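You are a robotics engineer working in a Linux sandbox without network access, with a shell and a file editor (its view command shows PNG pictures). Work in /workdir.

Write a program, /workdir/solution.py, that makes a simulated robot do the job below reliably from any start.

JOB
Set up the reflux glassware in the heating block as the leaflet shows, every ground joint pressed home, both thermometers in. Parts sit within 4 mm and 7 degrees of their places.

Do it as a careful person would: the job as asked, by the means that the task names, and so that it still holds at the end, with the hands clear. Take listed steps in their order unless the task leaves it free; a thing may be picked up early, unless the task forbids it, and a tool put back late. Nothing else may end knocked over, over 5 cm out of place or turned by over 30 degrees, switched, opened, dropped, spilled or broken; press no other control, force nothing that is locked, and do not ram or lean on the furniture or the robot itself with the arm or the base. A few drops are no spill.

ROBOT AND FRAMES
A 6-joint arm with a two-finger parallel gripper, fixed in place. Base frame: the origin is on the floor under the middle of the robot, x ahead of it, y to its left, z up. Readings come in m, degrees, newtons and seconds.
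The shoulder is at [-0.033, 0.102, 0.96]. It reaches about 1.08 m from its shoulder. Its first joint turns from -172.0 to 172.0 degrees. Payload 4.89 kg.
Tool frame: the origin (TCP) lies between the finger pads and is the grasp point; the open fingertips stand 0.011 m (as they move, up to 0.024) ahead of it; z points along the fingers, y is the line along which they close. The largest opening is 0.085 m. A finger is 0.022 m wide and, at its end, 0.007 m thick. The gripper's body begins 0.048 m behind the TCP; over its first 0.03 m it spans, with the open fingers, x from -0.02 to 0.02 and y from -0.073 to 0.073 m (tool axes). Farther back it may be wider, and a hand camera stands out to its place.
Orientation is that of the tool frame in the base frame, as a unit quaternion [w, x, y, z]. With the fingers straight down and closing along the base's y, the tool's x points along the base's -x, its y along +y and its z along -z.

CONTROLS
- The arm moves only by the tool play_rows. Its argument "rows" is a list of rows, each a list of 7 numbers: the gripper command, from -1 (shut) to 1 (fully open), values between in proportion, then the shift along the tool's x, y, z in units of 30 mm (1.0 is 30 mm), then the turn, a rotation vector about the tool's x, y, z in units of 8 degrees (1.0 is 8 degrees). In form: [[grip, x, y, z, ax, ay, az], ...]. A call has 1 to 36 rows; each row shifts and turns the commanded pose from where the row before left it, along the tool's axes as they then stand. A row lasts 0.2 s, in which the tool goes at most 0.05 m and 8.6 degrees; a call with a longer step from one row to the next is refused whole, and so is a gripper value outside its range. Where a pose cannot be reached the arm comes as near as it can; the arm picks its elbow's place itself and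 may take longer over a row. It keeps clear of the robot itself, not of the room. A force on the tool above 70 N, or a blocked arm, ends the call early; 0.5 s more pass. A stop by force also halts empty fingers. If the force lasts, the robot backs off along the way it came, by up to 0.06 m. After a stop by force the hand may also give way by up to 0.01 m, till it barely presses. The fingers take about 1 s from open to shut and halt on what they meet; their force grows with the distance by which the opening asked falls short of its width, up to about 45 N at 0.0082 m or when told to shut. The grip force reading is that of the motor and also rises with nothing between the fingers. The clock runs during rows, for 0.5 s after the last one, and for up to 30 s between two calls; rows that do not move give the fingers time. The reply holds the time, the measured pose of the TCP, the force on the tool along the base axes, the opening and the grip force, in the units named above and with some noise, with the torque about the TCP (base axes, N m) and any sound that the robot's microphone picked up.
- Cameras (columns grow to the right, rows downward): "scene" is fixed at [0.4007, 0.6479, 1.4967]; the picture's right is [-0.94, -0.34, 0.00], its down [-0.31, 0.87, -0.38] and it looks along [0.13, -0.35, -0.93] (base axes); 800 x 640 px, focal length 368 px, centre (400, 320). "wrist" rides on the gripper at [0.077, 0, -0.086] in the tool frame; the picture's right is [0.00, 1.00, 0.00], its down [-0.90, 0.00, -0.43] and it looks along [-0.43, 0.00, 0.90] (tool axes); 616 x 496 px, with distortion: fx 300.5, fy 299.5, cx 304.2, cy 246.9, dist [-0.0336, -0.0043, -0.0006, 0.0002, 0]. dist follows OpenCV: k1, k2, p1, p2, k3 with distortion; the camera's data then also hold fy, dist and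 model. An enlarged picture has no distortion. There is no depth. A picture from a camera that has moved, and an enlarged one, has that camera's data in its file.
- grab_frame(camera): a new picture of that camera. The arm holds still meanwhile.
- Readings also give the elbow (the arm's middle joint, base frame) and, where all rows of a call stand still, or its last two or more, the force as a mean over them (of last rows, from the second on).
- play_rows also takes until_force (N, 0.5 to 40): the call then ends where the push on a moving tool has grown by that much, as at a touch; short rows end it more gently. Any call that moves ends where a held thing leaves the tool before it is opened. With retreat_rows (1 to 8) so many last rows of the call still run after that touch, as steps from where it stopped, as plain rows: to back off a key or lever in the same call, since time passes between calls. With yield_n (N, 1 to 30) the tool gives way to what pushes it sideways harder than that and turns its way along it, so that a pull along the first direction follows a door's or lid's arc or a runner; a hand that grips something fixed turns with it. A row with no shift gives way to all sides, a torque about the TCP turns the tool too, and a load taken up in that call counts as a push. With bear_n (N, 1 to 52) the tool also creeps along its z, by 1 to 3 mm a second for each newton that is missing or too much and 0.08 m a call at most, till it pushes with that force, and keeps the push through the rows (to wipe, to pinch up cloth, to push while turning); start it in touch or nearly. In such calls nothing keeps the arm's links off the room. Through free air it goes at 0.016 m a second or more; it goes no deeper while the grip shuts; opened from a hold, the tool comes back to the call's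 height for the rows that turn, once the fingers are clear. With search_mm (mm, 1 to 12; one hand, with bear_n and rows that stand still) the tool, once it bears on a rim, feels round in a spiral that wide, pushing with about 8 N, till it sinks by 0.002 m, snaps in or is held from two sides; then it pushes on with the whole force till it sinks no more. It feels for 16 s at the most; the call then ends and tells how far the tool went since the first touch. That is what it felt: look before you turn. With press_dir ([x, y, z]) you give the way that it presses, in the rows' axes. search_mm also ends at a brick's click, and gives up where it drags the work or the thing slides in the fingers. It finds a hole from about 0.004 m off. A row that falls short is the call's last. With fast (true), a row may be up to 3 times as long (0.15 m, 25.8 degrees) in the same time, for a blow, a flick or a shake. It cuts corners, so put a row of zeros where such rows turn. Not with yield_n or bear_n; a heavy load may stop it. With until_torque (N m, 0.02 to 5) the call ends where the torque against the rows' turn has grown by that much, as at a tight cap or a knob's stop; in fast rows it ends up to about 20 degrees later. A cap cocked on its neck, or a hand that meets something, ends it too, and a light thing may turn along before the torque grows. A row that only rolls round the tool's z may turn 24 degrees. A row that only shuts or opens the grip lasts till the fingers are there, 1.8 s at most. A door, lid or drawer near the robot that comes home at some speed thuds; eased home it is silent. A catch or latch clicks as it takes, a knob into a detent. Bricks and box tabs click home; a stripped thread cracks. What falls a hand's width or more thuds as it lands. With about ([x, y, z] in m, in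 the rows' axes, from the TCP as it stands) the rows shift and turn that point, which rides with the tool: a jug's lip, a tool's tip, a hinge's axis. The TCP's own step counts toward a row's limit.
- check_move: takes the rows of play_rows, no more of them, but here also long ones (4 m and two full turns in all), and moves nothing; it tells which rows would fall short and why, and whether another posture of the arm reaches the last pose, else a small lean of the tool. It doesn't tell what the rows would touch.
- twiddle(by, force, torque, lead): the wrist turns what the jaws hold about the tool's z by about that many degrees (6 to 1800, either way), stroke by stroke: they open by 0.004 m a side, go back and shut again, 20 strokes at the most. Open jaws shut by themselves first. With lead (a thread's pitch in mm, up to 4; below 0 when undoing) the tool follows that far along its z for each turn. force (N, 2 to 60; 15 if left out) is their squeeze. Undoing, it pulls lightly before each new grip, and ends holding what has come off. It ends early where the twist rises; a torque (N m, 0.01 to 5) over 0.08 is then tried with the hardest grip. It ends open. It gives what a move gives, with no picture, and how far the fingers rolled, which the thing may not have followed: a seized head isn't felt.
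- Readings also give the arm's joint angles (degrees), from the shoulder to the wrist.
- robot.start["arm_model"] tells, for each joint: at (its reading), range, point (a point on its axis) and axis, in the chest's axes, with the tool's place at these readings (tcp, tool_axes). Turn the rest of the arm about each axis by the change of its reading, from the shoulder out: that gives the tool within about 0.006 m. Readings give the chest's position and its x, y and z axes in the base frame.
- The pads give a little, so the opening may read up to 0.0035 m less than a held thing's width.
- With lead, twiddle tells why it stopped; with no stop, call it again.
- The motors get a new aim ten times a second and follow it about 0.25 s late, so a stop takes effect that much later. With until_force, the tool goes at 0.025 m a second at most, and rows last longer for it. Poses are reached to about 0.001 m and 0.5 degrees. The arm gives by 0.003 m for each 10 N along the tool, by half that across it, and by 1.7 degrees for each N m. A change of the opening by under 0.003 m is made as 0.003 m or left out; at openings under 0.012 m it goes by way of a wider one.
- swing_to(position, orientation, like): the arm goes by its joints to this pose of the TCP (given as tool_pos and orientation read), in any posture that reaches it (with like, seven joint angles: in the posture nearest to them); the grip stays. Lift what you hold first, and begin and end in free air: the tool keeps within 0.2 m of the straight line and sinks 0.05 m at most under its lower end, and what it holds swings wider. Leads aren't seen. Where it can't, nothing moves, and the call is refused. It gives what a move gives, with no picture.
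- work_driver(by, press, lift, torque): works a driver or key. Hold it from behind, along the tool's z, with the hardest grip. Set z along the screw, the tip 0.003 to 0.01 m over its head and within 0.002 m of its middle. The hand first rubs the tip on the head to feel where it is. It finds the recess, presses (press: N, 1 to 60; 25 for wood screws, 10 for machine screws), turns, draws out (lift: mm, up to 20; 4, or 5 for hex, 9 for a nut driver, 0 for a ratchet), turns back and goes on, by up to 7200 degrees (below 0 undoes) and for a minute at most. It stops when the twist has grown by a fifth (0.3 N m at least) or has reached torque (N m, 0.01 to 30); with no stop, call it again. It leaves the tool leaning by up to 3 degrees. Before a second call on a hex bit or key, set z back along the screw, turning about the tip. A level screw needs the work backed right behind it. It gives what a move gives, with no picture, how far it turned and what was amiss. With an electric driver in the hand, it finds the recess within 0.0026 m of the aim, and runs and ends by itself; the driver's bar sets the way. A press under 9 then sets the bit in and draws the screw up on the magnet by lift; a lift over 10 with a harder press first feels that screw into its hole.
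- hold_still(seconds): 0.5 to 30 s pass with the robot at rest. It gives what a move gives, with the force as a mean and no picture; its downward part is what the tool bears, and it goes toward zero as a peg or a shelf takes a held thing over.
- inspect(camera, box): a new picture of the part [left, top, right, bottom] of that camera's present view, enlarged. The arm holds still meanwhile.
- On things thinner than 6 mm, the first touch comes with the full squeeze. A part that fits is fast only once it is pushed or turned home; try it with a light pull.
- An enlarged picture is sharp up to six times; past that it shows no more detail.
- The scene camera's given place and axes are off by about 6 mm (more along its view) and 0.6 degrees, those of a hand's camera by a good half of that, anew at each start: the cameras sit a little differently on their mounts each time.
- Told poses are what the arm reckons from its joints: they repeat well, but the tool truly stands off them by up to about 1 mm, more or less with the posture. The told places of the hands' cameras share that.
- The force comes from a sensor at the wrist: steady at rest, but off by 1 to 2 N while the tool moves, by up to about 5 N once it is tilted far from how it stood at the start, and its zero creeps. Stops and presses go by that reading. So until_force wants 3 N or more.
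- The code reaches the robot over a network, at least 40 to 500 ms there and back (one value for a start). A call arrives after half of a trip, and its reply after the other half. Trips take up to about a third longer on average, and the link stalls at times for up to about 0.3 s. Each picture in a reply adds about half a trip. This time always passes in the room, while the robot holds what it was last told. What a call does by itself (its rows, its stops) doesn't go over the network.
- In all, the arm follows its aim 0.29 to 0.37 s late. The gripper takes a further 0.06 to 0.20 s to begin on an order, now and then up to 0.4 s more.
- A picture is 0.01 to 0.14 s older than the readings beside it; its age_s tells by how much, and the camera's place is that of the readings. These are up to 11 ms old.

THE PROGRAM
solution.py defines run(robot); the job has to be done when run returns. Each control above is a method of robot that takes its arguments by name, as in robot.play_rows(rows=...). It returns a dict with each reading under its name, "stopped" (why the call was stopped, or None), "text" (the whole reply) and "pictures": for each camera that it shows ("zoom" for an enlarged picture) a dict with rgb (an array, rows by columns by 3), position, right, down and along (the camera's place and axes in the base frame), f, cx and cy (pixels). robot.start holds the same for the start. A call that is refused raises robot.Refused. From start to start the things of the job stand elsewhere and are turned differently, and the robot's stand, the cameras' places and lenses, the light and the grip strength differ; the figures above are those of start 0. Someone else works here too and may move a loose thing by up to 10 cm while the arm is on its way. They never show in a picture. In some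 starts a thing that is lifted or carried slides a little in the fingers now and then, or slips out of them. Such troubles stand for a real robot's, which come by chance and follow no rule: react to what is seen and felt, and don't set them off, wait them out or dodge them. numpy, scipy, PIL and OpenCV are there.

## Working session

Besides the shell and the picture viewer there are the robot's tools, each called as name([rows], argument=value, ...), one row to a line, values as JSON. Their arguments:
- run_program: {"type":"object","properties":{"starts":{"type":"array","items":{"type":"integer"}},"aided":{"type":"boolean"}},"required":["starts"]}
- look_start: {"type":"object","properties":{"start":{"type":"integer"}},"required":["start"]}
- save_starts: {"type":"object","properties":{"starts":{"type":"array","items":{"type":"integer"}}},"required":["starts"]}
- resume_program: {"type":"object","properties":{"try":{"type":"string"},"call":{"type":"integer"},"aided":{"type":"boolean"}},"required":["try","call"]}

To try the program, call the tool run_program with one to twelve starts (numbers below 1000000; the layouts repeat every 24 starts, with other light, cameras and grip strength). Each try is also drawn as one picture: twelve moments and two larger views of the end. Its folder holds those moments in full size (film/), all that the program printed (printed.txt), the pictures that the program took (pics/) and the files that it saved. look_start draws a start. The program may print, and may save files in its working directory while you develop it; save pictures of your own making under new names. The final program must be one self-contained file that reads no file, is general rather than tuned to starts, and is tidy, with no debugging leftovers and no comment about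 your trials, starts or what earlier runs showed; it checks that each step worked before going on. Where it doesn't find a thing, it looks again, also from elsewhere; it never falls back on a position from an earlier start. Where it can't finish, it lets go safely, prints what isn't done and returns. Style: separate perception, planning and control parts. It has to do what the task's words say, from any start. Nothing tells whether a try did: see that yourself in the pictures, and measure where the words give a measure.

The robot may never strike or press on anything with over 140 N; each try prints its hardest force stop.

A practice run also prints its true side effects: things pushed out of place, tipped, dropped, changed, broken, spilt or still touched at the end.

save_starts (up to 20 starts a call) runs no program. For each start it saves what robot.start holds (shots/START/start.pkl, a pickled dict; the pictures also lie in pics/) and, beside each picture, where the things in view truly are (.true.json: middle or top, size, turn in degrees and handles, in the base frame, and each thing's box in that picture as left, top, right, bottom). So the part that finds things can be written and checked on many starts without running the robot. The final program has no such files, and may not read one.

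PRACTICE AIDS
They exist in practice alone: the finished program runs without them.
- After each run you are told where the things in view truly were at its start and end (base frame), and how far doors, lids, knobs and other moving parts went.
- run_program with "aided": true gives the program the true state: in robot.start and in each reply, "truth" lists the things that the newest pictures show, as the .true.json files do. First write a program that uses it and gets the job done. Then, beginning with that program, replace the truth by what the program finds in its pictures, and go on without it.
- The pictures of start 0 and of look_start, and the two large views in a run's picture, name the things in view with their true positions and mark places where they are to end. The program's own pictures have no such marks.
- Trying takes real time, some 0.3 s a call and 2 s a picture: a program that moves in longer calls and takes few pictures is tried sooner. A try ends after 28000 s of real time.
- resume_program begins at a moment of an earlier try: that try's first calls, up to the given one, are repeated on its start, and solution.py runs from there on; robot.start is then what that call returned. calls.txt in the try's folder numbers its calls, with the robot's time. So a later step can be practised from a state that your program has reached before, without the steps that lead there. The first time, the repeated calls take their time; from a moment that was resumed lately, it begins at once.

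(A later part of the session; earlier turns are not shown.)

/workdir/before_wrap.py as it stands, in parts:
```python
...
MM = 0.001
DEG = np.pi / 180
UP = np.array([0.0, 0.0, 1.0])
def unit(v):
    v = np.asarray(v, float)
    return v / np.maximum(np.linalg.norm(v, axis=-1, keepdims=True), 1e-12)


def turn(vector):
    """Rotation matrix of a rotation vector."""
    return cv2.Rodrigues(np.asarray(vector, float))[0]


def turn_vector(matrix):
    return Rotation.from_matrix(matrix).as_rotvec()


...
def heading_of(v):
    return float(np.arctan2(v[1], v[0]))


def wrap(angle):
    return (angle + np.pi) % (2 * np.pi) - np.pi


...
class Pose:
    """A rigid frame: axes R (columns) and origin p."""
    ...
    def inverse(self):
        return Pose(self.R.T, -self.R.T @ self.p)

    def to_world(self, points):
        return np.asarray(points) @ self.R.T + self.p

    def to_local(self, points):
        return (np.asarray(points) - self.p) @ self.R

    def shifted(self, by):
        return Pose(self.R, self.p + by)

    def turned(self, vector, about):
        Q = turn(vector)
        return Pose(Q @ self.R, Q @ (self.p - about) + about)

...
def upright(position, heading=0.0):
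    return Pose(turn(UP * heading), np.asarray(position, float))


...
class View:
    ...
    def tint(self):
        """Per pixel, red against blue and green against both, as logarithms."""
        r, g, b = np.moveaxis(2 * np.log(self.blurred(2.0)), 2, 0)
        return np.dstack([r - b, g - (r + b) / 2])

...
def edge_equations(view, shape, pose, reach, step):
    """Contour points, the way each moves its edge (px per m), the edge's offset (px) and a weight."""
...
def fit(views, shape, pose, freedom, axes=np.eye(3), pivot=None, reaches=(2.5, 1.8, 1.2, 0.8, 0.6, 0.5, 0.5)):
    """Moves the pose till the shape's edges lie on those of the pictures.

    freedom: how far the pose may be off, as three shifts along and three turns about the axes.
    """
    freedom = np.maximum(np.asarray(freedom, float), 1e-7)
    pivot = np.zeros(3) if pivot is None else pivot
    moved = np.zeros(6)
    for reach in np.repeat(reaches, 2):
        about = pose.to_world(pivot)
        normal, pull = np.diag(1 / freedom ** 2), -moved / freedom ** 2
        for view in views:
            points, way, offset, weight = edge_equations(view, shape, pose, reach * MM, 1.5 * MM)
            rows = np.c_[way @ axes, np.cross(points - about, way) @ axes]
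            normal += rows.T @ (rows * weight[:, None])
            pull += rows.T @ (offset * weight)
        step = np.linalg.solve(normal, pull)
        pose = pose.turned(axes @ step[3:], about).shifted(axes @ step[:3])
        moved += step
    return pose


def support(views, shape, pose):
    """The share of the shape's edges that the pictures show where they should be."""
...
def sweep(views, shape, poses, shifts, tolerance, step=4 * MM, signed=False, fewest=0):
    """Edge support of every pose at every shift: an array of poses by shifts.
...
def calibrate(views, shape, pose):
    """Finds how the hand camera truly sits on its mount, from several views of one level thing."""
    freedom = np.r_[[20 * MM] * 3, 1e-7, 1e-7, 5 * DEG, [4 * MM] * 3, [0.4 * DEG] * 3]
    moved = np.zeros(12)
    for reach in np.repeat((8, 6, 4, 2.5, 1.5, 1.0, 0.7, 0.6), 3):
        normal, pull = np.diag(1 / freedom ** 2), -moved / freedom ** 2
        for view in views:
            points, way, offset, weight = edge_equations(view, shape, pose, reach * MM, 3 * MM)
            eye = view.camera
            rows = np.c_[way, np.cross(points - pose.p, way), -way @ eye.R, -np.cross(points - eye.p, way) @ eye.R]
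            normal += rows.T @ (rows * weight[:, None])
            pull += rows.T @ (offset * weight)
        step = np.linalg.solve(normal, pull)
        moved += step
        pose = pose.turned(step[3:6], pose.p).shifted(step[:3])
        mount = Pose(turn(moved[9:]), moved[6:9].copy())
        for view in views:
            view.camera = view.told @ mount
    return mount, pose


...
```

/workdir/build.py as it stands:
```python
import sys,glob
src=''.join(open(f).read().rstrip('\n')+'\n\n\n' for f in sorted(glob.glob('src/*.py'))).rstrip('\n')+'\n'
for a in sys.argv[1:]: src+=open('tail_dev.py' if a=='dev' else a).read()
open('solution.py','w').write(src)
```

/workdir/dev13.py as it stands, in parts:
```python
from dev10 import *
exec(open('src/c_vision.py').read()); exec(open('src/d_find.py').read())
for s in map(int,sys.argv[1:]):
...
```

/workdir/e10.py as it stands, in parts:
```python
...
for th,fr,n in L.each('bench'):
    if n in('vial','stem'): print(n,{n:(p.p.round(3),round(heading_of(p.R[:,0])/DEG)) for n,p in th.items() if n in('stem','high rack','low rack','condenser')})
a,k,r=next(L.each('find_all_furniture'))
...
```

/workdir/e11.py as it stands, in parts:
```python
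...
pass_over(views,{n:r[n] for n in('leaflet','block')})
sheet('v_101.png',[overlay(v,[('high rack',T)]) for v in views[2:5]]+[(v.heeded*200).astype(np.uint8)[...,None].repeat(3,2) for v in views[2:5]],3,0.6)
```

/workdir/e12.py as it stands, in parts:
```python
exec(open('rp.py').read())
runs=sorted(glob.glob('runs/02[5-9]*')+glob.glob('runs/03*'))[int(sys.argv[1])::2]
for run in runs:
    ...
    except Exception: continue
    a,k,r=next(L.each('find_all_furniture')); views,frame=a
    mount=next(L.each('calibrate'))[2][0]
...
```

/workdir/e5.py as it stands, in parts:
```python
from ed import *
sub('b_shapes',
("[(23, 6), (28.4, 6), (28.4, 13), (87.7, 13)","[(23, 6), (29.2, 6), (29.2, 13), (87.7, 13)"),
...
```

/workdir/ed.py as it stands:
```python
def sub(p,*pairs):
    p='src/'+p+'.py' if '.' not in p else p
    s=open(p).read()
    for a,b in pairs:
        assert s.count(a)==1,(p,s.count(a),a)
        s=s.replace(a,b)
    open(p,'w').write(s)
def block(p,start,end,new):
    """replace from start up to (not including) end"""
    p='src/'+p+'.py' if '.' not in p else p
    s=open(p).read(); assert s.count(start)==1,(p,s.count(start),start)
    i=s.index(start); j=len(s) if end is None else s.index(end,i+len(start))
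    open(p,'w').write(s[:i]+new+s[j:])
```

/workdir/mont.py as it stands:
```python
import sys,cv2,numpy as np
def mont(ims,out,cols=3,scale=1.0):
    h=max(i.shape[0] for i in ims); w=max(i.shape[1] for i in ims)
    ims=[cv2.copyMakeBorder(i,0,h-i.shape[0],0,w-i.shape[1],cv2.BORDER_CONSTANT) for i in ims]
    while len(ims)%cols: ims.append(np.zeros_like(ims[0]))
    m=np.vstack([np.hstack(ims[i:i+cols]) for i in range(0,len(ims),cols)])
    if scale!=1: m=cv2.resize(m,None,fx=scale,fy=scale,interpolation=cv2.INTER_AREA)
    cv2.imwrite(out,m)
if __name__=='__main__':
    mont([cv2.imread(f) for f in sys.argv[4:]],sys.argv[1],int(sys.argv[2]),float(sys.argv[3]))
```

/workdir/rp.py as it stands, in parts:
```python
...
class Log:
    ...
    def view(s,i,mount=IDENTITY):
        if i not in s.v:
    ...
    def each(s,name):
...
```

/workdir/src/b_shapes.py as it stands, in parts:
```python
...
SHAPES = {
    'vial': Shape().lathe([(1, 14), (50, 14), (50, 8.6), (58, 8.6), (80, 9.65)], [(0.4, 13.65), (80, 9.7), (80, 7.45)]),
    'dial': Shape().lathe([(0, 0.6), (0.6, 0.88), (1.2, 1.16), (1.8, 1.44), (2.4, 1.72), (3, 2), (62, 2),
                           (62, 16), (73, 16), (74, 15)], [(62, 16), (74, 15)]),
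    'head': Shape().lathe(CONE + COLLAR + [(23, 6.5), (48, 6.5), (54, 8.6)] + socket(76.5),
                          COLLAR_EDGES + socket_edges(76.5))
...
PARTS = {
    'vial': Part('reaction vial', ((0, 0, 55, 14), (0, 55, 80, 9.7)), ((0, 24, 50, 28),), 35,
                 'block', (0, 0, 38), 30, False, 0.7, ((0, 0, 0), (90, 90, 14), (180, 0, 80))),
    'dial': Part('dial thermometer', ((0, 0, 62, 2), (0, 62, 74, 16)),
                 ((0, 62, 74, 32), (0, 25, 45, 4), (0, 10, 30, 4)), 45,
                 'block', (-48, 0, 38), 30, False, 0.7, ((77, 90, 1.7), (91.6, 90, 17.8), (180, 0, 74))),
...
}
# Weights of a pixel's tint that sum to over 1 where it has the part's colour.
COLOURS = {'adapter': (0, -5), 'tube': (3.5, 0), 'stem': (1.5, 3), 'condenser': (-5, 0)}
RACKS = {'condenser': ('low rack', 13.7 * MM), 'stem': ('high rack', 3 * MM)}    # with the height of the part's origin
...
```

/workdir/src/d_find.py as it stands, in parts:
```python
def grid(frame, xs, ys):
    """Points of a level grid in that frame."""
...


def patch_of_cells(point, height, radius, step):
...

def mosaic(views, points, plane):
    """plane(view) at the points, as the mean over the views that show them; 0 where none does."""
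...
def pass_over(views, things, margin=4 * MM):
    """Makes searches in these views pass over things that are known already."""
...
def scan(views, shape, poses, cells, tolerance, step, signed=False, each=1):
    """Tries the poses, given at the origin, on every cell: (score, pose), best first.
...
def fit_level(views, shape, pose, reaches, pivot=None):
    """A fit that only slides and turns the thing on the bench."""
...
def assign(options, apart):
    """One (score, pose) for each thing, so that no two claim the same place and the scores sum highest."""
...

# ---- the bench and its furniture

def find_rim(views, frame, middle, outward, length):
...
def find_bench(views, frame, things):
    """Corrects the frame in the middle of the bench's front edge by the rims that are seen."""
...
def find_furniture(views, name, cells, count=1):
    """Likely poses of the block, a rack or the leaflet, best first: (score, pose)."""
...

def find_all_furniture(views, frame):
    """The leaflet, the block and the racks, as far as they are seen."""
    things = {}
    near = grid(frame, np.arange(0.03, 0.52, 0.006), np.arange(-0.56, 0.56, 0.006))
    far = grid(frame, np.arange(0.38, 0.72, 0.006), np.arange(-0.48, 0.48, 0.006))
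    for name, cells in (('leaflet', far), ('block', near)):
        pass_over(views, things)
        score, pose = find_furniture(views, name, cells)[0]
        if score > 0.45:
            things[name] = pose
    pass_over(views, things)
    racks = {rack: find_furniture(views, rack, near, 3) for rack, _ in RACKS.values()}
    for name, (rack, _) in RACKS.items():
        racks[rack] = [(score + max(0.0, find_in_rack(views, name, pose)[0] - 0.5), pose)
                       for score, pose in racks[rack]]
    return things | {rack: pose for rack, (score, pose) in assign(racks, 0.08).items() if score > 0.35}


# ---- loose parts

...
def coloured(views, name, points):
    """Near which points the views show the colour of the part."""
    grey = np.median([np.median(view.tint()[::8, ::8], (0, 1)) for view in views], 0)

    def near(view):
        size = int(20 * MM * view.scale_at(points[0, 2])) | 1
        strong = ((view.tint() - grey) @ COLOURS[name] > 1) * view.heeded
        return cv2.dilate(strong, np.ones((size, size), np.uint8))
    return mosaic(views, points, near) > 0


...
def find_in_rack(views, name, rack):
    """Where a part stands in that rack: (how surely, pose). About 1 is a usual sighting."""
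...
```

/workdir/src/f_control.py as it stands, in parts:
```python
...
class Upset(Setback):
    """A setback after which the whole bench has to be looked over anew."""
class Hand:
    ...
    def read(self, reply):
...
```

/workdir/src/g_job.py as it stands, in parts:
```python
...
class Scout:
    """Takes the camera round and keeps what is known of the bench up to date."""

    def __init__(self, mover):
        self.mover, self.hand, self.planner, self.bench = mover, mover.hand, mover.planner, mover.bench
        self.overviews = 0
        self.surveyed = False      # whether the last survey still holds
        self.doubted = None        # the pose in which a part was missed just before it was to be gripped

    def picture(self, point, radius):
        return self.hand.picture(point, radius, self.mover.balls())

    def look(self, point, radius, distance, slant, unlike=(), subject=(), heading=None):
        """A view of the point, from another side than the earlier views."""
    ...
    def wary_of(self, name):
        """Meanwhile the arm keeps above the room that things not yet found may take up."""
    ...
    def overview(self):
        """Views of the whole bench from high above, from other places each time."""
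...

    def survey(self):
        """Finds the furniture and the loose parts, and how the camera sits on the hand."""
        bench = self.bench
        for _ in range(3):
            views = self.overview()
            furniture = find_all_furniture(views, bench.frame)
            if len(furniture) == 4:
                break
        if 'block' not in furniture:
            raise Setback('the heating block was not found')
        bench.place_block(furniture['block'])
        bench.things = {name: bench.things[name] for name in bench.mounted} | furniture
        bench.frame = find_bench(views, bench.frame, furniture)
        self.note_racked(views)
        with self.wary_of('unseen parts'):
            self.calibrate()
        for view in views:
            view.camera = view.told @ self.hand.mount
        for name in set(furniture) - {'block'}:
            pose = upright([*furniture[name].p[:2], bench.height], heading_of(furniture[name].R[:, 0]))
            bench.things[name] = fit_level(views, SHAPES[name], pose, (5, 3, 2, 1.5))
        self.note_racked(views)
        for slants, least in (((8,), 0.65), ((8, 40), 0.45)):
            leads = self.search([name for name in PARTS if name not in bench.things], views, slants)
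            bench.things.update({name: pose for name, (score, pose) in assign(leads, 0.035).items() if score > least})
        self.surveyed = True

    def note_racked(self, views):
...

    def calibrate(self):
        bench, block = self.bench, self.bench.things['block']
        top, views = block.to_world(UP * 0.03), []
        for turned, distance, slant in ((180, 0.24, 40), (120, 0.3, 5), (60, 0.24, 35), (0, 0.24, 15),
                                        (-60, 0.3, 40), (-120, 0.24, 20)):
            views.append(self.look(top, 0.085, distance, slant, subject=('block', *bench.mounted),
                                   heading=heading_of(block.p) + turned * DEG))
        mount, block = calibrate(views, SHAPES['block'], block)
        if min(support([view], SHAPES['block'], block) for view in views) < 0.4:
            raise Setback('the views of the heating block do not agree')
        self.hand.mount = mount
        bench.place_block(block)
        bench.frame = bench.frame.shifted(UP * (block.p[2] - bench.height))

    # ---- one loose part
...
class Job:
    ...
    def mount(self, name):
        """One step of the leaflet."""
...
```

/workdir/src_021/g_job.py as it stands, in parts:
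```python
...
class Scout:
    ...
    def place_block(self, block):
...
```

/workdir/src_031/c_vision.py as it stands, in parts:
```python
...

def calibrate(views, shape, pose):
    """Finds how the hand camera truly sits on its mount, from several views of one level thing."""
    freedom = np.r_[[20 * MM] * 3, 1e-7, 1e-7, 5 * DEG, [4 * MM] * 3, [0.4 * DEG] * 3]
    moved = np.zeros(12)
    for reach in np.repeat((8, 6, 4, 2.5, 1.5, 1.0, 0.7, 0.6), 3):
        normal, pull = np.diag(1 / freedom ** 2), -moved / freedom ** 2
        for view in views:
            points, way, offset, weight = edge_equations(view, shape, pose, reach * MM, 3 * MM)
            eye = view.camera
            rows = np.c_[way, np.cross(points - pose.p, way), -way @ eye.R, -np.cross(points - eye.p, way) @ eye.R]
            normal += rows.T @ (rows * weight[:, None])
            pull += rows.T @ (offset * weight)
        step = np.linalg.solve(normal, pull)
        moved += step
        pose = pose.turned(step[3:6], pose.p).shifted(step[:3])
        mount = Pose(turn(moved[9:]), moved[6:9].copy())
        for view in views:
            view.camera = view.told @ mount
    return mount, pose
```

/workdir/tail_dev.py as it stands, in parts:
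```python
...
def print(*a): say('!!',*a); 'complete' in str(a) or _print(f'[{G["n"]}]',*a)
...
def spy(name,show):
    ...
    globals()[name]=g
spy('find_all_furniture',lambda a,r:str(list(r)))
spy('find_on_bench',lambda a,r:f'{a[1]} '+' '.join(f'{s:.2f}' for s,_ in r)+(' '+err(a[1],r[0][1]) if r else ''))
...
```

```bash
cd /workdir && cat > e13.py <<'E'
exec(open('rp.py').read())
runs=sorted(glob.glob('runs/02[5-9]*')+glob.glob('runs/03*'))
out=[]
for run in runs:
    try: L=Log(run)
    except Exception: continue
    a,k,r=list(L.each('find_all_furniture'))[-1]; views,frame=a
    th,fr,_=[c for c in L.each('bench') if c[2]=='stem'][-1]
    grey = np.median([np.median(view.tint()[::8, ::8], (0, 1)) for view in views], 0)
    s=run[5:].replace('start','')+f' {grey[0]:.2f}'
    for rack,h in(('low rack',.034),('high rack',.05)):
        pts=grid(th[rack],np.arange(-.07,.07,.005),np.arange(-.02,.021,.005))+UP*h
        t=[np.percentile(mosaic(views,pts,lambda v:v.tint()[...,c]-grey[c]),40) for c in (0,1)]
        s+=f' {t[0]:.2f},{t[1]:.2f}'
    pts=grid(fr,np.arange(.03,.4,.01),np.arange(-.55,.55,.01))
    t=mosaic(views,pts,lambda v:v.tint()[...,0]-grey[0]); s+=f' b{np.percentile(t,85):.2f}'
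    out.append(s)
for i in range(0,len(out),3): print(' | '.join(out[i:i+3]))
E
timeout 570 python e13.py
```

```text
027_29 0.09 0.59,0.04 0.59,0.04 b0.10 | 027_31 0.17 0.40,-0.01 0.44,-0.00 b0.15 | 027_48 0.08 0.44,0.00 0.55,0.03 b0.09
027_49 0.06 0.36,-0.01 0.52,0.04 b0.05 | 029_51 0.10 0.60,0.03 0.75,0.07 b0.05 | 029_52 0.06 0.64,0.06 0.68,0.07 b0.07
029_54 -0.04 0.65,0.04 0.74,0.06 b0.04 | 029_74 -0.18 0.51,-0.02 0.55,-0.01 b0.01 | 030_32 0.13 0.47,0.01 0.47,0.01 b0.08
030_33 0.01 0.53,0.01 0.56,0.02 b0.01 | 030_51 0.08 0.47,0.00 0.57,0.02 b0.11 | 032_108 -0.00 0.49,-0.00 0.58,0.02 b0.03
032_12 0.06 0.45,0.00 0.59,0.05 b0.12 | 032_133 0.15 0.42,0.01 0.58,0.05 b0.11 | 032_160 0.06 0.38,0.01 0.45,0.02 b0.06
033_96 -0.02 0.49,0.02 0.59,0.04 b0.02 | 033_97 0.06 0.48,-0.02 0.61,0.02 b0.08 | 033_98 0.10 0.45,-0.01 0.47,0.00 b0.08
033_99 0.26 0.42,-0.02 0.58,0.02 b0.24 | 034_100 0.07 0.47,0.00 0.67,0.05 b0.10 | 034_101 0.14 0.62,0.04 0.79,0.10 b0.11
034_102 0.13 0.53,0.04 0.47,0.01 b0.07 | 034_103 -0.04 0.51,0.00 0.59,0.02 b0.01
```

```bash
cd /workdir && python - <<'E'
from ed import sub,block
sub('b_shapes',("""# Weights of a pixel's tint that sum to over 1 where it has the part's colour.
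COLOURS = {'adapter': (0, -5), 'tube': (3.5, 0), 'stem': (1.5, 3), 'condenser': (-5, 0)}""",
"""# Weights of a pixel's tint that sum to over 1 where it has that thing's colour.
COLOURS = {'adapter': (0, -5), 'tube': (3.5, 0), 'stem': (1.5, 3), 'condenser': (-5, 0), 'wood': (4, 0)}"""))
block('d_find',"def find_all_furniture(","# ---- loose parts",'''def find_block_and_leaflet(views, frame):
    """The poses of those of the two that are seen."""
    things = {}
    for name, near, far, half in (('leaflet', 0.38, 0.72, 0.48), ('block', 0.03, 0.52, 0.56)):
        pass_over(views, things)
        cells = grid(frame, np.arange(near, far, 0.006), np.arange(-half, half, 0.006))
        score, pose = find_furniture(views, name, cells)[0]
        if score > 0.45:
            things[name] = pose
    return things


def find_racks(views, cells, things):
    """The poses of the racks that are seen. They are told apart by their sizes and by what stands in them."""
    pass_over(views, things)
    cells = cells[coloured(views, 'wood', cells + UP * 0.04)]
    racks = {rack: find_furniture(views, rack, cells, 3) for rack, _ in RACKS.values() if len(cells)}
    for name, (rack, _) in RACKS.items():
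        for i, (score, pose) in enumerate(racks.get(rack, [])):
            racks[rack][i] = score + max(0.0, find_in_rack(views, name, pose)[0] - 0.5), pose
    return {rack: pose for rack, (score, pose) in assign(racks, 0.08).items() if score > 0.35}


''')
sub('d_find',('"""Near which points the views show the colour of the part."""','"""Near which points the views show that colour."""'))
block('g_job',"    def survey(self):","        for name in set(furniture) - {'block'}:",'''    def survey_furniture(self):
        """Finds the block, the leaflet and the racks from high above. Gives the views."""
        bench = self.bench
        for _ in range(3):
            views = self.overview()
            found = find_block_and_leaflet(views, bench.frame)
            if 'block' in found:
                bench.place_block(found['block'])
                bench.things = {name: bench.things[name] for name in bench.mounted} | found
                with self.wary_of('unseen furniture'):
                    self.calibrate(self.HIGH_LOOKS, views)
                racks = find_racks(views, self.cells(0.006, 0.03), bench.things)
                bench.things.update(racks)
                if 'leaflet' in found and len(racks) == len(RACKS):
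                    break
        if 'block' not in found:
            raise Upset('the heating block was not found')
        return views

    def survey(self):
        """Finds the furniture and the loose parts, and how the camera sits on the hand."""
        bench, views = self.bench, self.survey_furniture()
        furniture = {name: pose for name, pose in bench.things.items() if name not in PARTS}
        bench.frame = find_bench(views, bench.frame, furniture)
        self.note_racked(views)
        with self.wary_of('unseen parts'):
            self.calibrate(self.CLOSE_LOOKS, views)
''')
block('g_job',"    def calibrate(self):","        mount, block = calibrate(",'''    def calibrate(self, looks, earlier):
        """Measures on the block how the camera sits on the hand, and corrects the earlier views by that."""
        bench, block = self.bench, self.bench.things['block']
        views = [self.look(block.to_world(UP * 0.03), 0.1, distance, slant, subject=('block', *bench.mounted),
                           heading=heading_of(block.p) + turned * DEG) for turned, distance, slant in looks]
''')
sub('g_job',("""        self.hand.mount = mount
""","""        self.hand.mount = mount
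        for view in earlier:
            view.camera = view.told @ mount
"""),
('''    """Takes the camera round and keeps what is known of the bench up to date."""
''','''    """Takes the camera round and keeps what is known of the bench up to date."""
    # Looks at the block: (turn of the hand in degrees, distance, slant in degrees).
    HIGH_LOOKS = ((120, 0.42, 10), (0, 0.42, 20), (-120, 0.42, 10))
    CLOSE_LOOKS = ((-120, 0.24, 20), (-60, 0.3, 40), (0, 0.24, 15), (60, 0.24, 35), (120, 0.3, 5), (180, 0.24, 40))
'''))
sub('tail_dev.py',("spy('find_all_furniture',lambda a,r:str(list(r)))","spy('find_block_and_leaflet',lambda a,r:str(list(r)))\nspy('find_racks',lambda a,r:str({n:p.p/MM for n,p in r.items()}))\nspy('find_in_rack',lambda a,r:f'{a[1]} {r[0]:.2f}')"))
E
grep -n "def survey_furniture" -A48 src/g_job.py | tail -24; python build.py dev
```

```text
261-        with self.wary_of('unseen parts'):
262-            self.calibrate(self.CLOSE_LOOKS, views)
263-        for name in set(furniture) - {'block'}:
264-            pose = upright([*furniture[name].p[:2], bench.height], heading_of(furniture[name].R[:, 0]))
265-            bench.things[name] = fit_level(views, SHAPES[name], pose, (5, 3, 2, 1.5))
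266-        self.note_racked(views)
267-        for slants, least in (((8,), 0.65), ((8, 40), 0.45)):
268-            leads = self.search([name for name in PARTS if name not in bench.things], views, slants)
269-            bench.things.update({name: pose for name, (score, pose) in assign(leads, 0.035).items() if score > least})
270-        self.surveyed = True
271-
272-    def note_racked(self, views):
273-        for name, (rack, _) in RACKS.items():
274-            if rack in self.bench.things and name not in self.bench.mounted:
275-                self.bench.things[name] = find_in_rack(views, name, self.bench.things[rack])[1]
276-
277-    def search(self, names, views, slants):
278-        """Looks closer wherever the views show something unknown. Gives likely poses for each of these parts."""
279-        known = dict(self.bench.things)
280-        spots = unknown_spots(views, self.cells(0.009, 0.025), known) if names else []
281-        with self.wary_of('unseen parts'):
282-            close = [self.look(point, 0.105, 0.28, slant)
283-                     for point in sorted(spots[:14 // len(slants)], key=heading_of) for slant in slants]
284-        leads = {name: find_on_bench(close, name, self.cells(0.003, 0.005), known) for name in names if close}
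```

```bash
cd /workdir && python - <<'E'
from ed import sub,block
sub('g_job',("((120, 0.42, 10), (0, 0.42, 20), (-120, 0.42, 10))","((-120, 0.42, 10), (0, 0.42, 20), (120, 0.42, 10))"),
("((-120, 0.24, 20), (-60, 0.3, 40), (0, 0.24, 15), (60, 0.24, 35), (120, 0.3, 5), (180, 0.24, 40))","((180, 0.24, 40), (120, 0.3, 5), (60, 0.24, 35), (0, 0.24, 15), (-60, 0.3, 40), (-120, 0.24, 20))"),
("block.to_world(UP * 0.03), 0.1, distance","block.to_world(UP * 0.03), 0.09, distance"))
sub('c_vision',("""    moved = np.zeros(12)
""","""    mount = views[0].told.inverse() @ views[0].camera
    moved = np.r_[np.zeros(6), mount.p, turn_vector(mount.R)]
"""))
E
python build.py dev; awk 'length>120{print FILENAME": "FNR}' src/*.py
```

```text
(no output)
```

run_program(starts=[101,104,105,106])

```text
start 101: the program ran to its end; ended at 1032 s after 347 calls; force stops 0; side effects: none; picture: runs/035_start101/film.png
truly, at the start (base frame, m): heating block middle [0.632, 0.429, 0.759], turned 38.0 degrees; reaction vial middle [0.577, 0.293, 0.78], turned 29.0 degrees; stem thermometer middle [0.899, 0.207, 0.831], turned -39.0 degrees; dial thermometer middle [0.745, 0.332, 0.757], turned 137.0 degrees; two-necked head middle [0.687, 0.25, 0.749], turned -157.0 degrees; thermometer adapter middle [0.491, 0.405, 0.751], turned -93.0 degrees; air condenser middle [0.533, 0.65, 0.811], turned -67.0 degrees; drying tube middle [0.736, 0.389, 0.75], turned -148.0 degrees; glassware stand middle [0.555, 0.599, 0.757], turned -67.0 degrees
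truly, at the end (base frame, m): heating block middle [0.632, 0.429, 0.759], turned 38.0 degrees; reaction vial middle [0.577, 0.293, 0.78], turned 29.0 degrees; stem thermometer middle [0.899, 0.207, 0.831], turned -39.0 degrees; dial thermometer middle [0.745, 0.332, 0.757], turned 137.0 degrees; two-necked head middle [0.687, 0.25, 0.749], turned -157.0 degrees; thermometer adapter middle [0.491, 0.405, 0.751], turned -93.0 degrees; air condenser middle [0.533, 0.65, 0.811], turned -67.0 degrees; drying tube middle [0.736, 0.389, 0.75], turned -148.0 degrees
[23] Setback with the bench: the views of the heating block do not agree.
[46] Setback with the bench: the views of the heating block do not agree.
[69] Setback with the bench: the views of the heating block do not agree.
[92] Setback with the bench: the views of the heating block do not agree.
[115] Setback with the bench: the views of the heating block do not agree.
[138] Setback with the bench: the views of the heating block do not agree.
[161] Setback with the bench: the views of the heating block do not agree.
[184] Setback with the bench: the views of the heating block do not agree.
[207] Setback with the bench: the views of the heating block do not agree.
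[230] Setback with the bench: the views of the heating block do not agree.
[253] Setback with the bench: the views of the heating block do not agree.
[276] Setback with the bench: the views of the heating block do not agree.
[299] Setback with the bench: the views of the heating block do not agree.
[322] Setback with the bench: the views of the heating block do not agree.
[345] Setback with the bench: the views of the heating block do not agree.
[347] Not done: the reaction vial is not mounted; the dial thermometer is not mounted; the two-necked head is not mounted; the thermometer adapter is not mounted; the stem thermometer is not mounted; the air condenser is not mounted; the drying tube is not mounted.
[347] snaps 0 END mounted 0 clock 1031 cpu 190 rss 428

start 104: the program ran to its end; ended at 747 s after 311 calls; force stops 0; side effects: none; picture: runs/035_start104/film.png
truly, at the start (base frame, m): heating block middle [0.51, 0.455, 0.759], turned -11.0 degrees; reaction vial middle [0.389, 0.539, 0.78], turned 164.0 degrees; stem thermometer middle [0.825, 0.267, 0.831], turned -30.0 degrees; dial thermometer middle [0.791, 0.49, 0.757], turned 170.0 degrees; two-necked head middle [0.597, 0.283, 0.749], turned -126.0 degrees; thermometer adapter middle [0.567, 0.551, 0.751], turned -126.0 degrees; air condenser middle [0.533, 0.747, 0.811], turned -61.0 degrees; drying tube middle [0.578, 0.37, 0.75], turned -29.0 degrees; glassware stand middle [0.56, 0.699, 0.757], turned -61.0 degrees
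truly, at the end (base frame, m): heating block middle [0.51, 0.455, 0.759], turned -11.0 degrees; reaction vial middle [0.511, 0.454, 0.788], turned -131.0 degrees; stem thermometer middle [0.513, 0.454, 0.862], turned -26.0 degrees; dial thermometer middle [0.462, 0.465, 0.785], turned 33.0 degrees; two-necked head middle [0.533, 0.449, 0.849], turned -11.0 degrees; thermometer adapter middle [0.514, 0.453, 0.885], turned -171.0 degrees; air condenser middle [0.556, 0.444, 0.927], turned -71.0 degrees; drying tube middle [0.559, 0.443, 1.004], turned 101.0 degrees
[311] snaps 4 END mounted 7 clock 746 cpu 172 rss 491

start 105: the program ran to its end; ended at 728 s after 316 calls; force stops 0; side effects: none; picture: runs/035_start105/film.png
truly, at the start (base frame, m): heating block middle [0.564, 0.602, 0.759], turned 163.0 degrees; reaction vial middle [0.58, 0.737, 0.78], turned -98.0 degrees; stem thermometer middle [0.703, 0.423, 0.831], turned -6.0 degrees; dial thermometer middle [0.794, 0.437, 0.757], turned 178.0 degrees; two-necked head middle [0.728, 0.359, 0.749], turned 76.0 degrees; thermometer adapter middle [0.685, 0.655, 0.751], turned 161.0 degrees; air condenser middle [0.363, 0.75, 0.811], turned -39.0 degrees; drying tube middle [0.285, 0.811, 0.75], turned -76.0 degrees
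truly, at the end (base frame, m): heating block middle [0.564, 0.601, 0.759], turned 163.0 degrees; reaction vial middle [0.563, 0.601, 0.788], turned -17.0 degrees; stem thermometer middle [0.561, 0.601, 0.862], turned 156.0 degrees; dial thermometer middle [0.609, 0.587, 0.785], turned -118.0 degrees; two-necked head middle [0.542, 0.608, 0.849], turned 161.0 degrees; thermometer adapter middle [0.561, 0.601, 0.885], turned -125.0 degrees; air condenser middle [0.52, 0.615, 0.927], turned 120.0 degrees; drying tube middle [0.518, 0.615, 1.004], turned -106.0 degrees
[159] Setback with the thermometer adapter: it has been moved.
[316] snaps 4 END mounted 7 clock 728 cpu 162 rss 498

start 106: the program ran to its end; ended at 800 s after 324 calls; force stops 0; side effects: none; picture: runs/035_start106/film.png
truly, at the start (base frame, m): heating block middle [0.558, 0.432, 0.759], turned 45.0 degrees; reaction vial middle [0.67, 0.63, 0.78], turned 85.0 degrees; stem thermometer middle [0.822, 0.387, 0.831], turned -48.0 degrees; dial thermometer middle [0.664, 0.527, 0.75], turned 29.0 degrees; two-necked head middle [0.776, 0.298, 0.749], turned 146.0 degrees; thermometer adapter middle [0.734, 0.593, 0.751], turned 150.0 degrees; air condenser middle [0.459, 0.674, 0.811], turned -34.0 degrees; drying tube middle [0.451, 0.53, 0.75], turned 27.0 degrees
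truly, at the end (base frame, m): heating block middle [0.558, 0.432, 0.759], turned 45.0 degrees; reaction vial middle [0.559, 0.432, 0.788], turned 143.0 degrees; stem thermometer middle [0.562, 0.433, 0.862], turned -3.0 degrees; dial thermometer middle [0.524, 0.399, 0.785], turned 156.0 degrees; two-necked head middle [0.575, 0.448, 0.849], turned 46.0 degrees; thermometer adapter middle [0.562, 0.434, 0.885], turned -173.0 degrees; air condenser middle [0.593, 0.464, 0.927], turned 22.0 degrees; drying tube middle [0.595, 0.466, 1.004], turned -175.0 degrees
[324] snaps 4 END mounted 7 clock 800 cpu 167 rss 500
```

```bash
cd /workdir && grep -m3 calibrate runs/035_start101/verbose.txt; grep -E "calibrate|find_racks|find_in_rack" runs/035_start10[456]/verbose.txt | cut -c14-150 | awk '/find_in_rack/{printf "%s ", $(NF-1); next} {print "\n"$0}' | grep -v '^$'; python - <<'E'
from ed import sub,block
block('c_vision',"    for reach in np.repeat((8, 6, 4,","            eye = view.camera",'''    span = np.arange(-0.036, 0.037, 0.002)
    shifts = np.array(list(product(span, span, [0])))
    leads = [shifts[sweep([view], shape, [pose], shifts, 2 * MM)[0].argmax()] for view in views]
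    for reach in np.repeat((6, 4, 2.5, 1.5, 1.0, 0.7, 0.6), 3):
        normal, pull = np.diag(1 / freedom ** 2), -moved / freedom ** 2
        for view, lead in zip(views, leads):
            points, way, offset, weight = edge_equations(view, shape, pose.shifted(lead), reach * MM, 3 * MM)
''')
sub('c_vision',("""            pull += rows.T @ (offset * weight)
        step = np.linalg.solve(normal, pull)
        moved += step
        pose = pose.turned(step[3:6]""","""            pull += rows.T @ ((offset + way @ lead) * weight)
        step = np.linalg.solve(normal, pull)
        moved += step
        leads = np.zeros((len(views), 3))
        pose = pose.turned(step[3:6]"""),
('''    """Finds how the hand camera truly sits on its mount, from several views of one level thing."""''',
'''    """Finds how the hand camera truly sits on its mount, from several views of one level thing.

    The first step goes by the shift at which each view on its own shows the thing.
    """'''))
E
cat > e14.py <<'E'
exec(open('rp.py').read())
rng=np.random.default_rng(0)
for run in ('035_start101','035_start104','035_start105','035_start106'):
    L=Log(run); C=list(L.each('calibrate'))
    for a,k,r in C[:(4 if '101' in run else 2)]:
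        views,shape,pose=a; told=[v.told for v in views]
        for v in views: v.camera=v.told
        m0,p0=calibrate(views,shape,pose)
        print(run,len(views),m0.p/MM,turn_vector(m0.R)/DEG,p0.p/MM,[round(support([v],shape,p0),2) for v in views],end=' ')
        bad=0
        for t in range(12):
            e=Pose(turn(rng.normal(size=3)*0.5*DEG),rng.normal(size=3)*6*MM)
            for v,tt in zip(views,told): v.told=v.camera=tt@m0@e
            m,p=calibrate(views,shape,p0.turned(UP*rng.normal()*1.5*DEG,p0.p).shifted(rng.normal(size=3)*[7*MM,7*MM,2*MM]))
            bad+=min(support([v],shape,p) for v in views)<0.6
        print('bad',bad,flush=True)
E
python e14.py
```

```text
[ 23 p11 ]    calibrate [  2.5  -4.6 -14. ] [-0.4  0.2  0.3] z 0.7462  -0.01 0.42 0.95 0.5s
[ 46 p22 ]    calibrate [-1.7 -0.5  2.8] [-0.2  0.2  0.2] z 0.7309  0.33 0.05 0.95 0.5s
[ 69 p33 ]    calibrate [-2.   0.5  1.8] [-0.2  0.2  0.1] z 0.7319  0.31 0.04 0.94 0.4s
t104/verbose.txt:[ 23 p11 ]    calibrate [-2.  -0.5  3.5] [-0.2 -0.3  0. ] z 0.7391  0.96 0.95 0.94 0.5s
1.52 0.24 0.11 0.99 0.91 0.08 
t104/verbose.txt:[ 23 p11 ]    find_racks {'low rack': array([559.7, 700.1, 739.1]), 'high rack': array([802.7, 279.2, 739.1])} 5.5s
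1.52 0.99 
t104/verbose.txt:[ 36 p17 ]    calibrate [-2.6 -0.3  3. ] [-0.2 -0.  -0.4] z 0.7398  0.97 0.96 0.96 0.93 0.97 0.97 1.1s
1.52 1.05 
t105/verbose.txt:[ 22 p11 ]    calibrate [-1.8 -1.5  0.9] [ 0.1  0.6 -0.3] z 0.7388  0.95 0.95 0.96 0.5s
1.48 0.29 0.45 0.95 0.33 0.42 
t105/verbose.txt:[ 22 p11 ]    find_racks {'low rack': array([404.7, 715.5, 738.8]), 'high rack': array([680.3, 428.1, 738.8])} 5.1s
1.48 0.95 
t105/verbose.txt:[ 35 p17 ]    calibrate [-2.6 -3.1  0.7] [-0.2  0.7 -0. ] z 0.7386  0.96 0.95 0.96 0.97 0.95 0.97 1.1s
1.51 0.96 
t106/verbose.txt:[ 23 p11 ]    calibrate [ 3.2  0.9 -3. ] [-0.2  0.2  0.1] z 0.7398  0.89 0.92 0.92 0.5s
1.38 0.72 0.41 0.84 0.29 0.29 
t106/verbose.txt:[ 23 p11 ]    find_racks {'low rack': array([504.2, 641.1, 739.8]), 'high rack': array([807.9, 401.7, 739.8])} 5.9s
1.38 0.84 
t106/verbose.txt:[ 36 p17 ]    calibrate [ 2.8  0.2 -3.2] [-0.4  0.3  0.2] z 0.7399  0.96 0.93 0.92 0.91 0.97 0.96 1.1s
1.38 0.84 Traceback (most recent call last):
  File "/workdir/e14.py", line 8, in <module>
    m0,p0=calibrate(views,shape,pose)
          ~~~~~~~~~^^^^^^^^^^^^^^^^^^
  File "<string>", line 219, in calibrate
  File "<string>", line 195, in sweep
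  File "<string>", line 50, in contour
AttributeError: 'str' object has no attribute 'contour'
```

```bash
cd /workdir && sed -i "s/views,shape,pose=a;/views,_,pose=a; shape=SHAPES['block'];/" e14.py && python e14.py
```

```text
035_start101 3 [ 7.63  3.23 -5.11] [-0.04  0.16  0.29] [633.33 426.77 739.26] [0.92, 0.94, 0.95] bad 0
035_start101 3 [ 8.07  2.35 -5.58] [-0.16  0.09  0.31] [633.32 426.79 739.47] [0.93, 0.93, 0.95] bad 0
035_start101 3 [ 7.29  3.02 -5.27] [-0.1   0.21  0.22] [633.51 426.81 739.29] [0.93, 0.94, 0.94] bad 0
035_start101 3 [ 8.07  3.08 -5.23] [-0.08  0.16 -0.03] [633.18 426.75 739.36] [0.93, 0.94, 0.95] bad 0
035_start104 3 [-1.94 -0.48  3.54] [-0.21 -0.28  0.02] [510.55 455.22 739.12] [0.96, 0.95, 0.94] bad 0
035_start104 6 [-2.61 -0.32  2.98] [-0.18 -0.01 -0.38] [510.33 455.5  739.81] [0.97, 0.96, 0.96, 0.93, 0.97, 0.97] bad 0
035_start105 3 [-1.84 -1.47  0.94] [ 0.11  0.56 -0.35] [563.55 601.74 738.76] [0.95, 0.95, 0.96] bad 0
035_start105 6 [-2.61 -3.09  0.72] [-0.15  0.69 -0.04] [563.92 602.   738.65] [0.96, 0.95, 0.96, 0.97, 0.95, 0.97] bad 0
035_start106 3 [ 3.22  0.9  -3.02] [-0.24  0.17  0.13] [557.99 429.9  739.83] [0.89, 0.92, 0.92] bad 0
035_start106 6 [ 2.79  0.18 -3.23] [-0.36  0.26  0.2 ] [557.96 430.13 739.93] [0.96, 0.93, 0.92, 0.91, 0.97, 0.96] bad 0
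```

```bash
cd /workdir && cat > e15.py <<'E'
exec(open('rp.py').read())
rng=np.random.default_rng(int(sys.argv[1]))
runs=sorted(glob.glob('runs/02[79]*')+glob.glob('runs/03[0-4]*'))[int(sys.argv[1])::2]
for run in runs:
    try: L=Log(run)
    except Exception: continue
    a,k,r=next(L.each('find_all_furniture')); views,frame=a
    mount=next(L.each('calibrate'))[2][0]
    th,fr,_=[c for c in L.each('bench') if c[2]=='stem'][-1]
    for v in views: v.camera=v.told@mount
    cells=grid(frame, np.arange(0.03, 0.52, 0.006), np.arange(-0.57, 0.57, 0.006))
    R=find_racks(views,cells,{n:th[n] for n in('block','leaflet')})
    s=run[5:].replace('start','')+' racks '+' '.join(f'{np.linalg.norm(R[n].p-th[n].p)/MM:.0f}' if n in R else 'MISS' for n in('low rack','high rack'))
    for t in range(2):
        e=Pose(turn(rng.normal(size=3)*0.4*DEG),unit(rng.normal(size=3))*12*MM)
        for v in views: v.camera=v.told@mount@e
        F=find_block_and_leaflet(views,frame)
        s+=' | '+' '.join(f'{np.linalg.norm(F[n].p-th[n].p)/MM:.0f}'+(f'/{abs(wrap(heading_of(F[n].R[:,0])-heading_of(th[n].R[:,0])))/DEG:.0f}') if n in F else 'MISS' for n in('block','leaflet'))
    print(s,flush=True)
E
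(OMP_NUM_THREADS=1 timeout 570 python e15.py 0 > o1.txt 2>&1 &) ; OMP_NUM_THREADS=1 timeout 570 python e15.py 1 > o2.txt 2>&1; sleep 25; sort o1.txt o2.txt
```

```text
027_29 racks 1 7 | 8/0 10/1 | 13/0 14/1
027_31 racks 0 0 | 9/0 11/0 | 7/0 10/1
027_48 racks 0 3 | 11/0 7/1 | 21/180 19/1
027_49 racks 1 3 | MISS 12/2 | 14/0 18/2
029_51 racks 0 10 | 14/3 19/1 | 11/4 9/0
029_52 racks 1 11 | 19/2 26/0 | 6/3 3/0
029_54 racks 0 2 | 6/0 14/0 | 2/0 11/0
029_74 racks 0 6 | 11/0 10/0 | 1/0 4/0
030_32 racks 0 4 | 9/0 8/0 | 9/0 10/0
030_33 racks 0 0 | 6/1 5/0 | 16/6 18/1
030_51 racks 0 1 | MISS 12/0 | 10/0 5/1
032_108 racks 0 4 | 9/0 10/0 | 10/1 4/1
032_12 racks 0 1 | 12/1 13/1 | 7/0 4/0
032_133 racks 0 0 | 7/0 11/0 | 10/0 11/1
032_160 racks 0 4 | 8/0 8/0 | 4/0 6/0
033_96 racks 0 10 | 5/180 18/2 | 2/1 6/1
033_97 racks 0 1 | 13/0 19/1 | 14/1 18/1
033_98 racks 0 7 | 5/1 4/0 | 9/0 10/1
033_99 racks 1 1 | 6/0 7/0 | 5/1 6/0
034_100 racks 0 5 | 5/0 7/1 | 9/0 9/0
034_101 racks 2 11 | 9/0 3/0 | 9/0 3/0
034_102 racks 0 0 | 5/1 13/0 | 7/0 19/1
034_103 racks 0 0 | 13/0 22/1 | 19/0 37/2
```

```bash
cd /workdir && python - <<'E'
from ed import sub,block
s=open('src/c_vision.py').read(); i=s.index('def calibrate(')
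open('src/c_vision.py','w').write(s[:i].rstrip()+'\n')
sub('d_find',("# ---- the bench and its furniture\n",'''def calibrate(views, shape, pose):
    """Finds how the hand camera truly sits on its mount, from several views of one level thing.

    The first step goes by where each view on its own shows the thing.
    """
    freedom = np.r_[[20 * MM] * 3, 1e-7, 1e-7, 5 * DEG, [4 * MM] * 3, [0.4 * DEG] * 3]
    mount = views[0].told.inverse() @ views[0].camera
    moved = np.r_[np.zeros(6), mount.p, turn_vector(mount.R)]
    turned = [upright([0, 0, 0], heading_of(pose.R[:, 0]) + angle * DEG) for angle in range(-8, 9, 2)]
    cells = patch_of_cells(pose.p, pose.p[2], 0.036, 0.002)
    sightings = [scan([view], shape, turned, cells, 2 * MM, 4 * MM)[0][1] for view in views]
    for reach in np.repeat((6, 4, 2.5, 1.5, 1.0, 0.7, 0.6), 3):
        normal, pull = np.diag(1 / freedom ** 2), -moved / freedom ** 2
        for view, seen in zip(views, sightings):
            points, way, offset, weight = edge_equations(view, shape, seen, reach * MM, 3 * MM)
            offset = offset + (way * (points - pose.to_world(seen.to_local(points)))).sum(1)
            eye = view.camera
            rows = np.c_[way, np.cross(points - pose.p, way), -way @ eye.R, -np.cross(points - eye.p, way) @ eye.R]
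            normal += rows.T @ (rows * weight[:, None])
            pull += rows.T @ (offset * weight)
        step = np.linalg.solve(normal, pull)
        moved += step
        pose = pose.turned(step[3:6], pose.p).shifted(step[:3])
        mount, sightings = Pose(turn(moved[9:]), moved[6:9].copy()), [pose] * len(views)
        for view in views:
            view.camera = view.told @ mount
    return mount, max(pose, pose.turned(UP * np.pi, pose.p), key=lambda pose: support(views, shape, pose))


# ---- the bench and its furniture
'''))
E
sed -i 's/rng.normal()\*1.5\*DEG/rng.normal()*4*DEG+(t%2)*np.pi/; s/<0.6$/<0.85/' e14.py; python e14.py
cat > e16.py <<'E'
exec(open('rp.py').read())
for run in sorted(glob.glob('runs/02[79]*')+glob.glob('runs/03[02]*')):
    L=Log(run)
    a,k,r=next(L.each('find_all_furniture')); views,frame=a
    mount=next(L.each('calibrate'))[2][0]
    th,fr,_=[c for c in L.each('bench') if c[2]=='stem'][-1]
    T=[t for p in L.pics for t in p[1] or [] if t['name']=='glassware stand' and t['centre'][2]>0.76]
    if not T: continue
    for v in views: v.camera=v.told@mount
    R=find_racks(views,grid(frame, np.arange(0.03, 0.52, 0.006), np.arange(-0.57, 0.57, 0.006)),{n:th[n] for n in('block','leaflet')})
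    p=R['high rack']; p2=fit_level(views,SHAPES['high rack'],upright([*p.p[:2],fr.p[2]],heading_of(p.R[:,0])),(5,3,2,1.5))
    f=lambda p:((p.p-T[0]['centre'])@p.R)[:2]/MM
    print(run[5:],T[0]['size'],f(th['high rack']),f(p),f(p2))
E
python e16.py
```

```text
035_start101 3 [ 7.64  3.23 -5.11] [-0.04  0.15  0.29] [633.33 426.77 739.26] [0.92, 0.94, 0.95] bad 6
035_start101 3 [ 8.07  2.35 -5.58] [-0.16  0.09  0.31] [633.32 426.79 739.47] [0.93, 0.93, 0.95] bad 6
035_start101 3 [ 7.31  3.01 -5.27] [-0.1   0.21  0.23] [633.51 426.81 739.29] [0.93, 0.94, 0.94] bad 6
035_start101 3 [ 8.07  3.08 -5.23] [-0.08  0.16 -0.03] [633.18 426.75 739.36] [0.93, 0.94, 0.95] bad 6
035_start104 3 [-1.94 -0.48  3.54] [-0.21 -0.28  0.02] [510.55 455.22 739.12] [0.96, 0.95, 0.94] bad 6
035_start104 6 [-2.61 -0.32  2.98] [-0.18 -0.01 -0.38] [510.33 455.5  739.81] [0.97, 0.96, 0.96, 0.93, 0.97, 0.97] bad 6
035_start105 3 [-1.84 -1.47  0.94] [ 0.11  0.56 -0.35] [563.55 601.74 738.76] [0.95, 0.95, 0.96] bad 6
035_start105 6 [-2.61 -3.09  0.72] [-0.15  0.69 -0.04] [563.92 602.   738.65] [0.96, 0.95, 0.96, 0.97, 0.95, 0.97] bad 6
035_start106 3 [ 3.22  0.9  -3.02] [-0.24  0.17  0.13] [557.99 429.9  739.83] [0.89, 0.92, 0.92] bad 6
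035_start106 6 [ 2.79  0.18 -3.23] [-0.36  0.26  0.2 ] [557.96 430.13 739.93] [0.96, 0.93, 0.92, 0.91, 0.97, 0.96] bad 6
027_start29 [0.19, 0.06, 0.05] [4.26 0.35] [-2.94  0.3 ] [-2.75  0.38]
027_start31 [0.19, 0.06, 0.05] [ 2.5  -1.17] [ 2.51 -1.28] [ 2.49 -1.18]
027_start48 [0.19, 0.06, 0.05] [-1.77  1.61] [-4.99  1.28] [-5.11  1.51]
027_start49 [0.19, 0.06, 0.05] [-3.1   0.66] [-0.87  2.17] [0.02 2.6 ]
029_start51 [0.19, 0.06, 0.05] [-5.59  9.31] [-0.98  0.9 ] [-1.03  0.88]
029_start52 [0.19, 0.06, 0.05] [-2.9  13.44] [-0.19  2.98] [0.04 2.69]
029_start54 [0.19, 0.06, 0.05] [5.46 1.9 ] [5.4  0.03] [5.21 0.17]
029_start74 [0.19, 0.06, 0.05] [ 6.24 -2.65] [1.28 0.39] [1.35 0.27]
030_start32 [0.19, 0.06, 0.05] [6.19 3.27] [2.04 3.22] [1.66 3.27]
030_start33 [0.19, 0.06, 0.05] [ 0.94 -2.87] [ 0.96 -2.81] [ 0.95 -2.87]
030_start51 [0.19, 0.06, 0.05] [-0.21  1.09] [-0.78  1.1 ] [-0.87  1.09]
032_start108 [0.19, 0.06, 0.05] [ 2.28 -1.32] [ 6.44 -0.96] [ 6.62 -1.35]
032_start12 [0.19, 0.06, 0.05] [ 7.94 -1.17] [ 7.52 -0.89] [ 7.93 -1.17]
032_start133 [0.19, 0.06, 0.05] [0.23 0.54] [0.25 0.83] [0.24 0.93]
032_start160 [0.19, 0.06, 0.05] [-2.5   0.79] [1.96 0.42] [1.84 0.15]
```

```bash
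cd /workdir && sed -i 's/UP\*rng.normal()\*4\*DEG+(t%2)\*np.pi/UP*(rng.normal()*4*DEG+(t%2)*np.pi)/' e14.py; python e14.py | awk '{print $1,$2,$NF}' | tr '\n' ';'; python build.py dev
```

```text
035_start101 3 0;035_start101 3 0;035_start101 3 0;035_start101 3 0;035_start104 3 0;035_start104 6 0;035_start105 3 0;035_start105 6 0;035_start106 3 0;035_start106 6 0;
```

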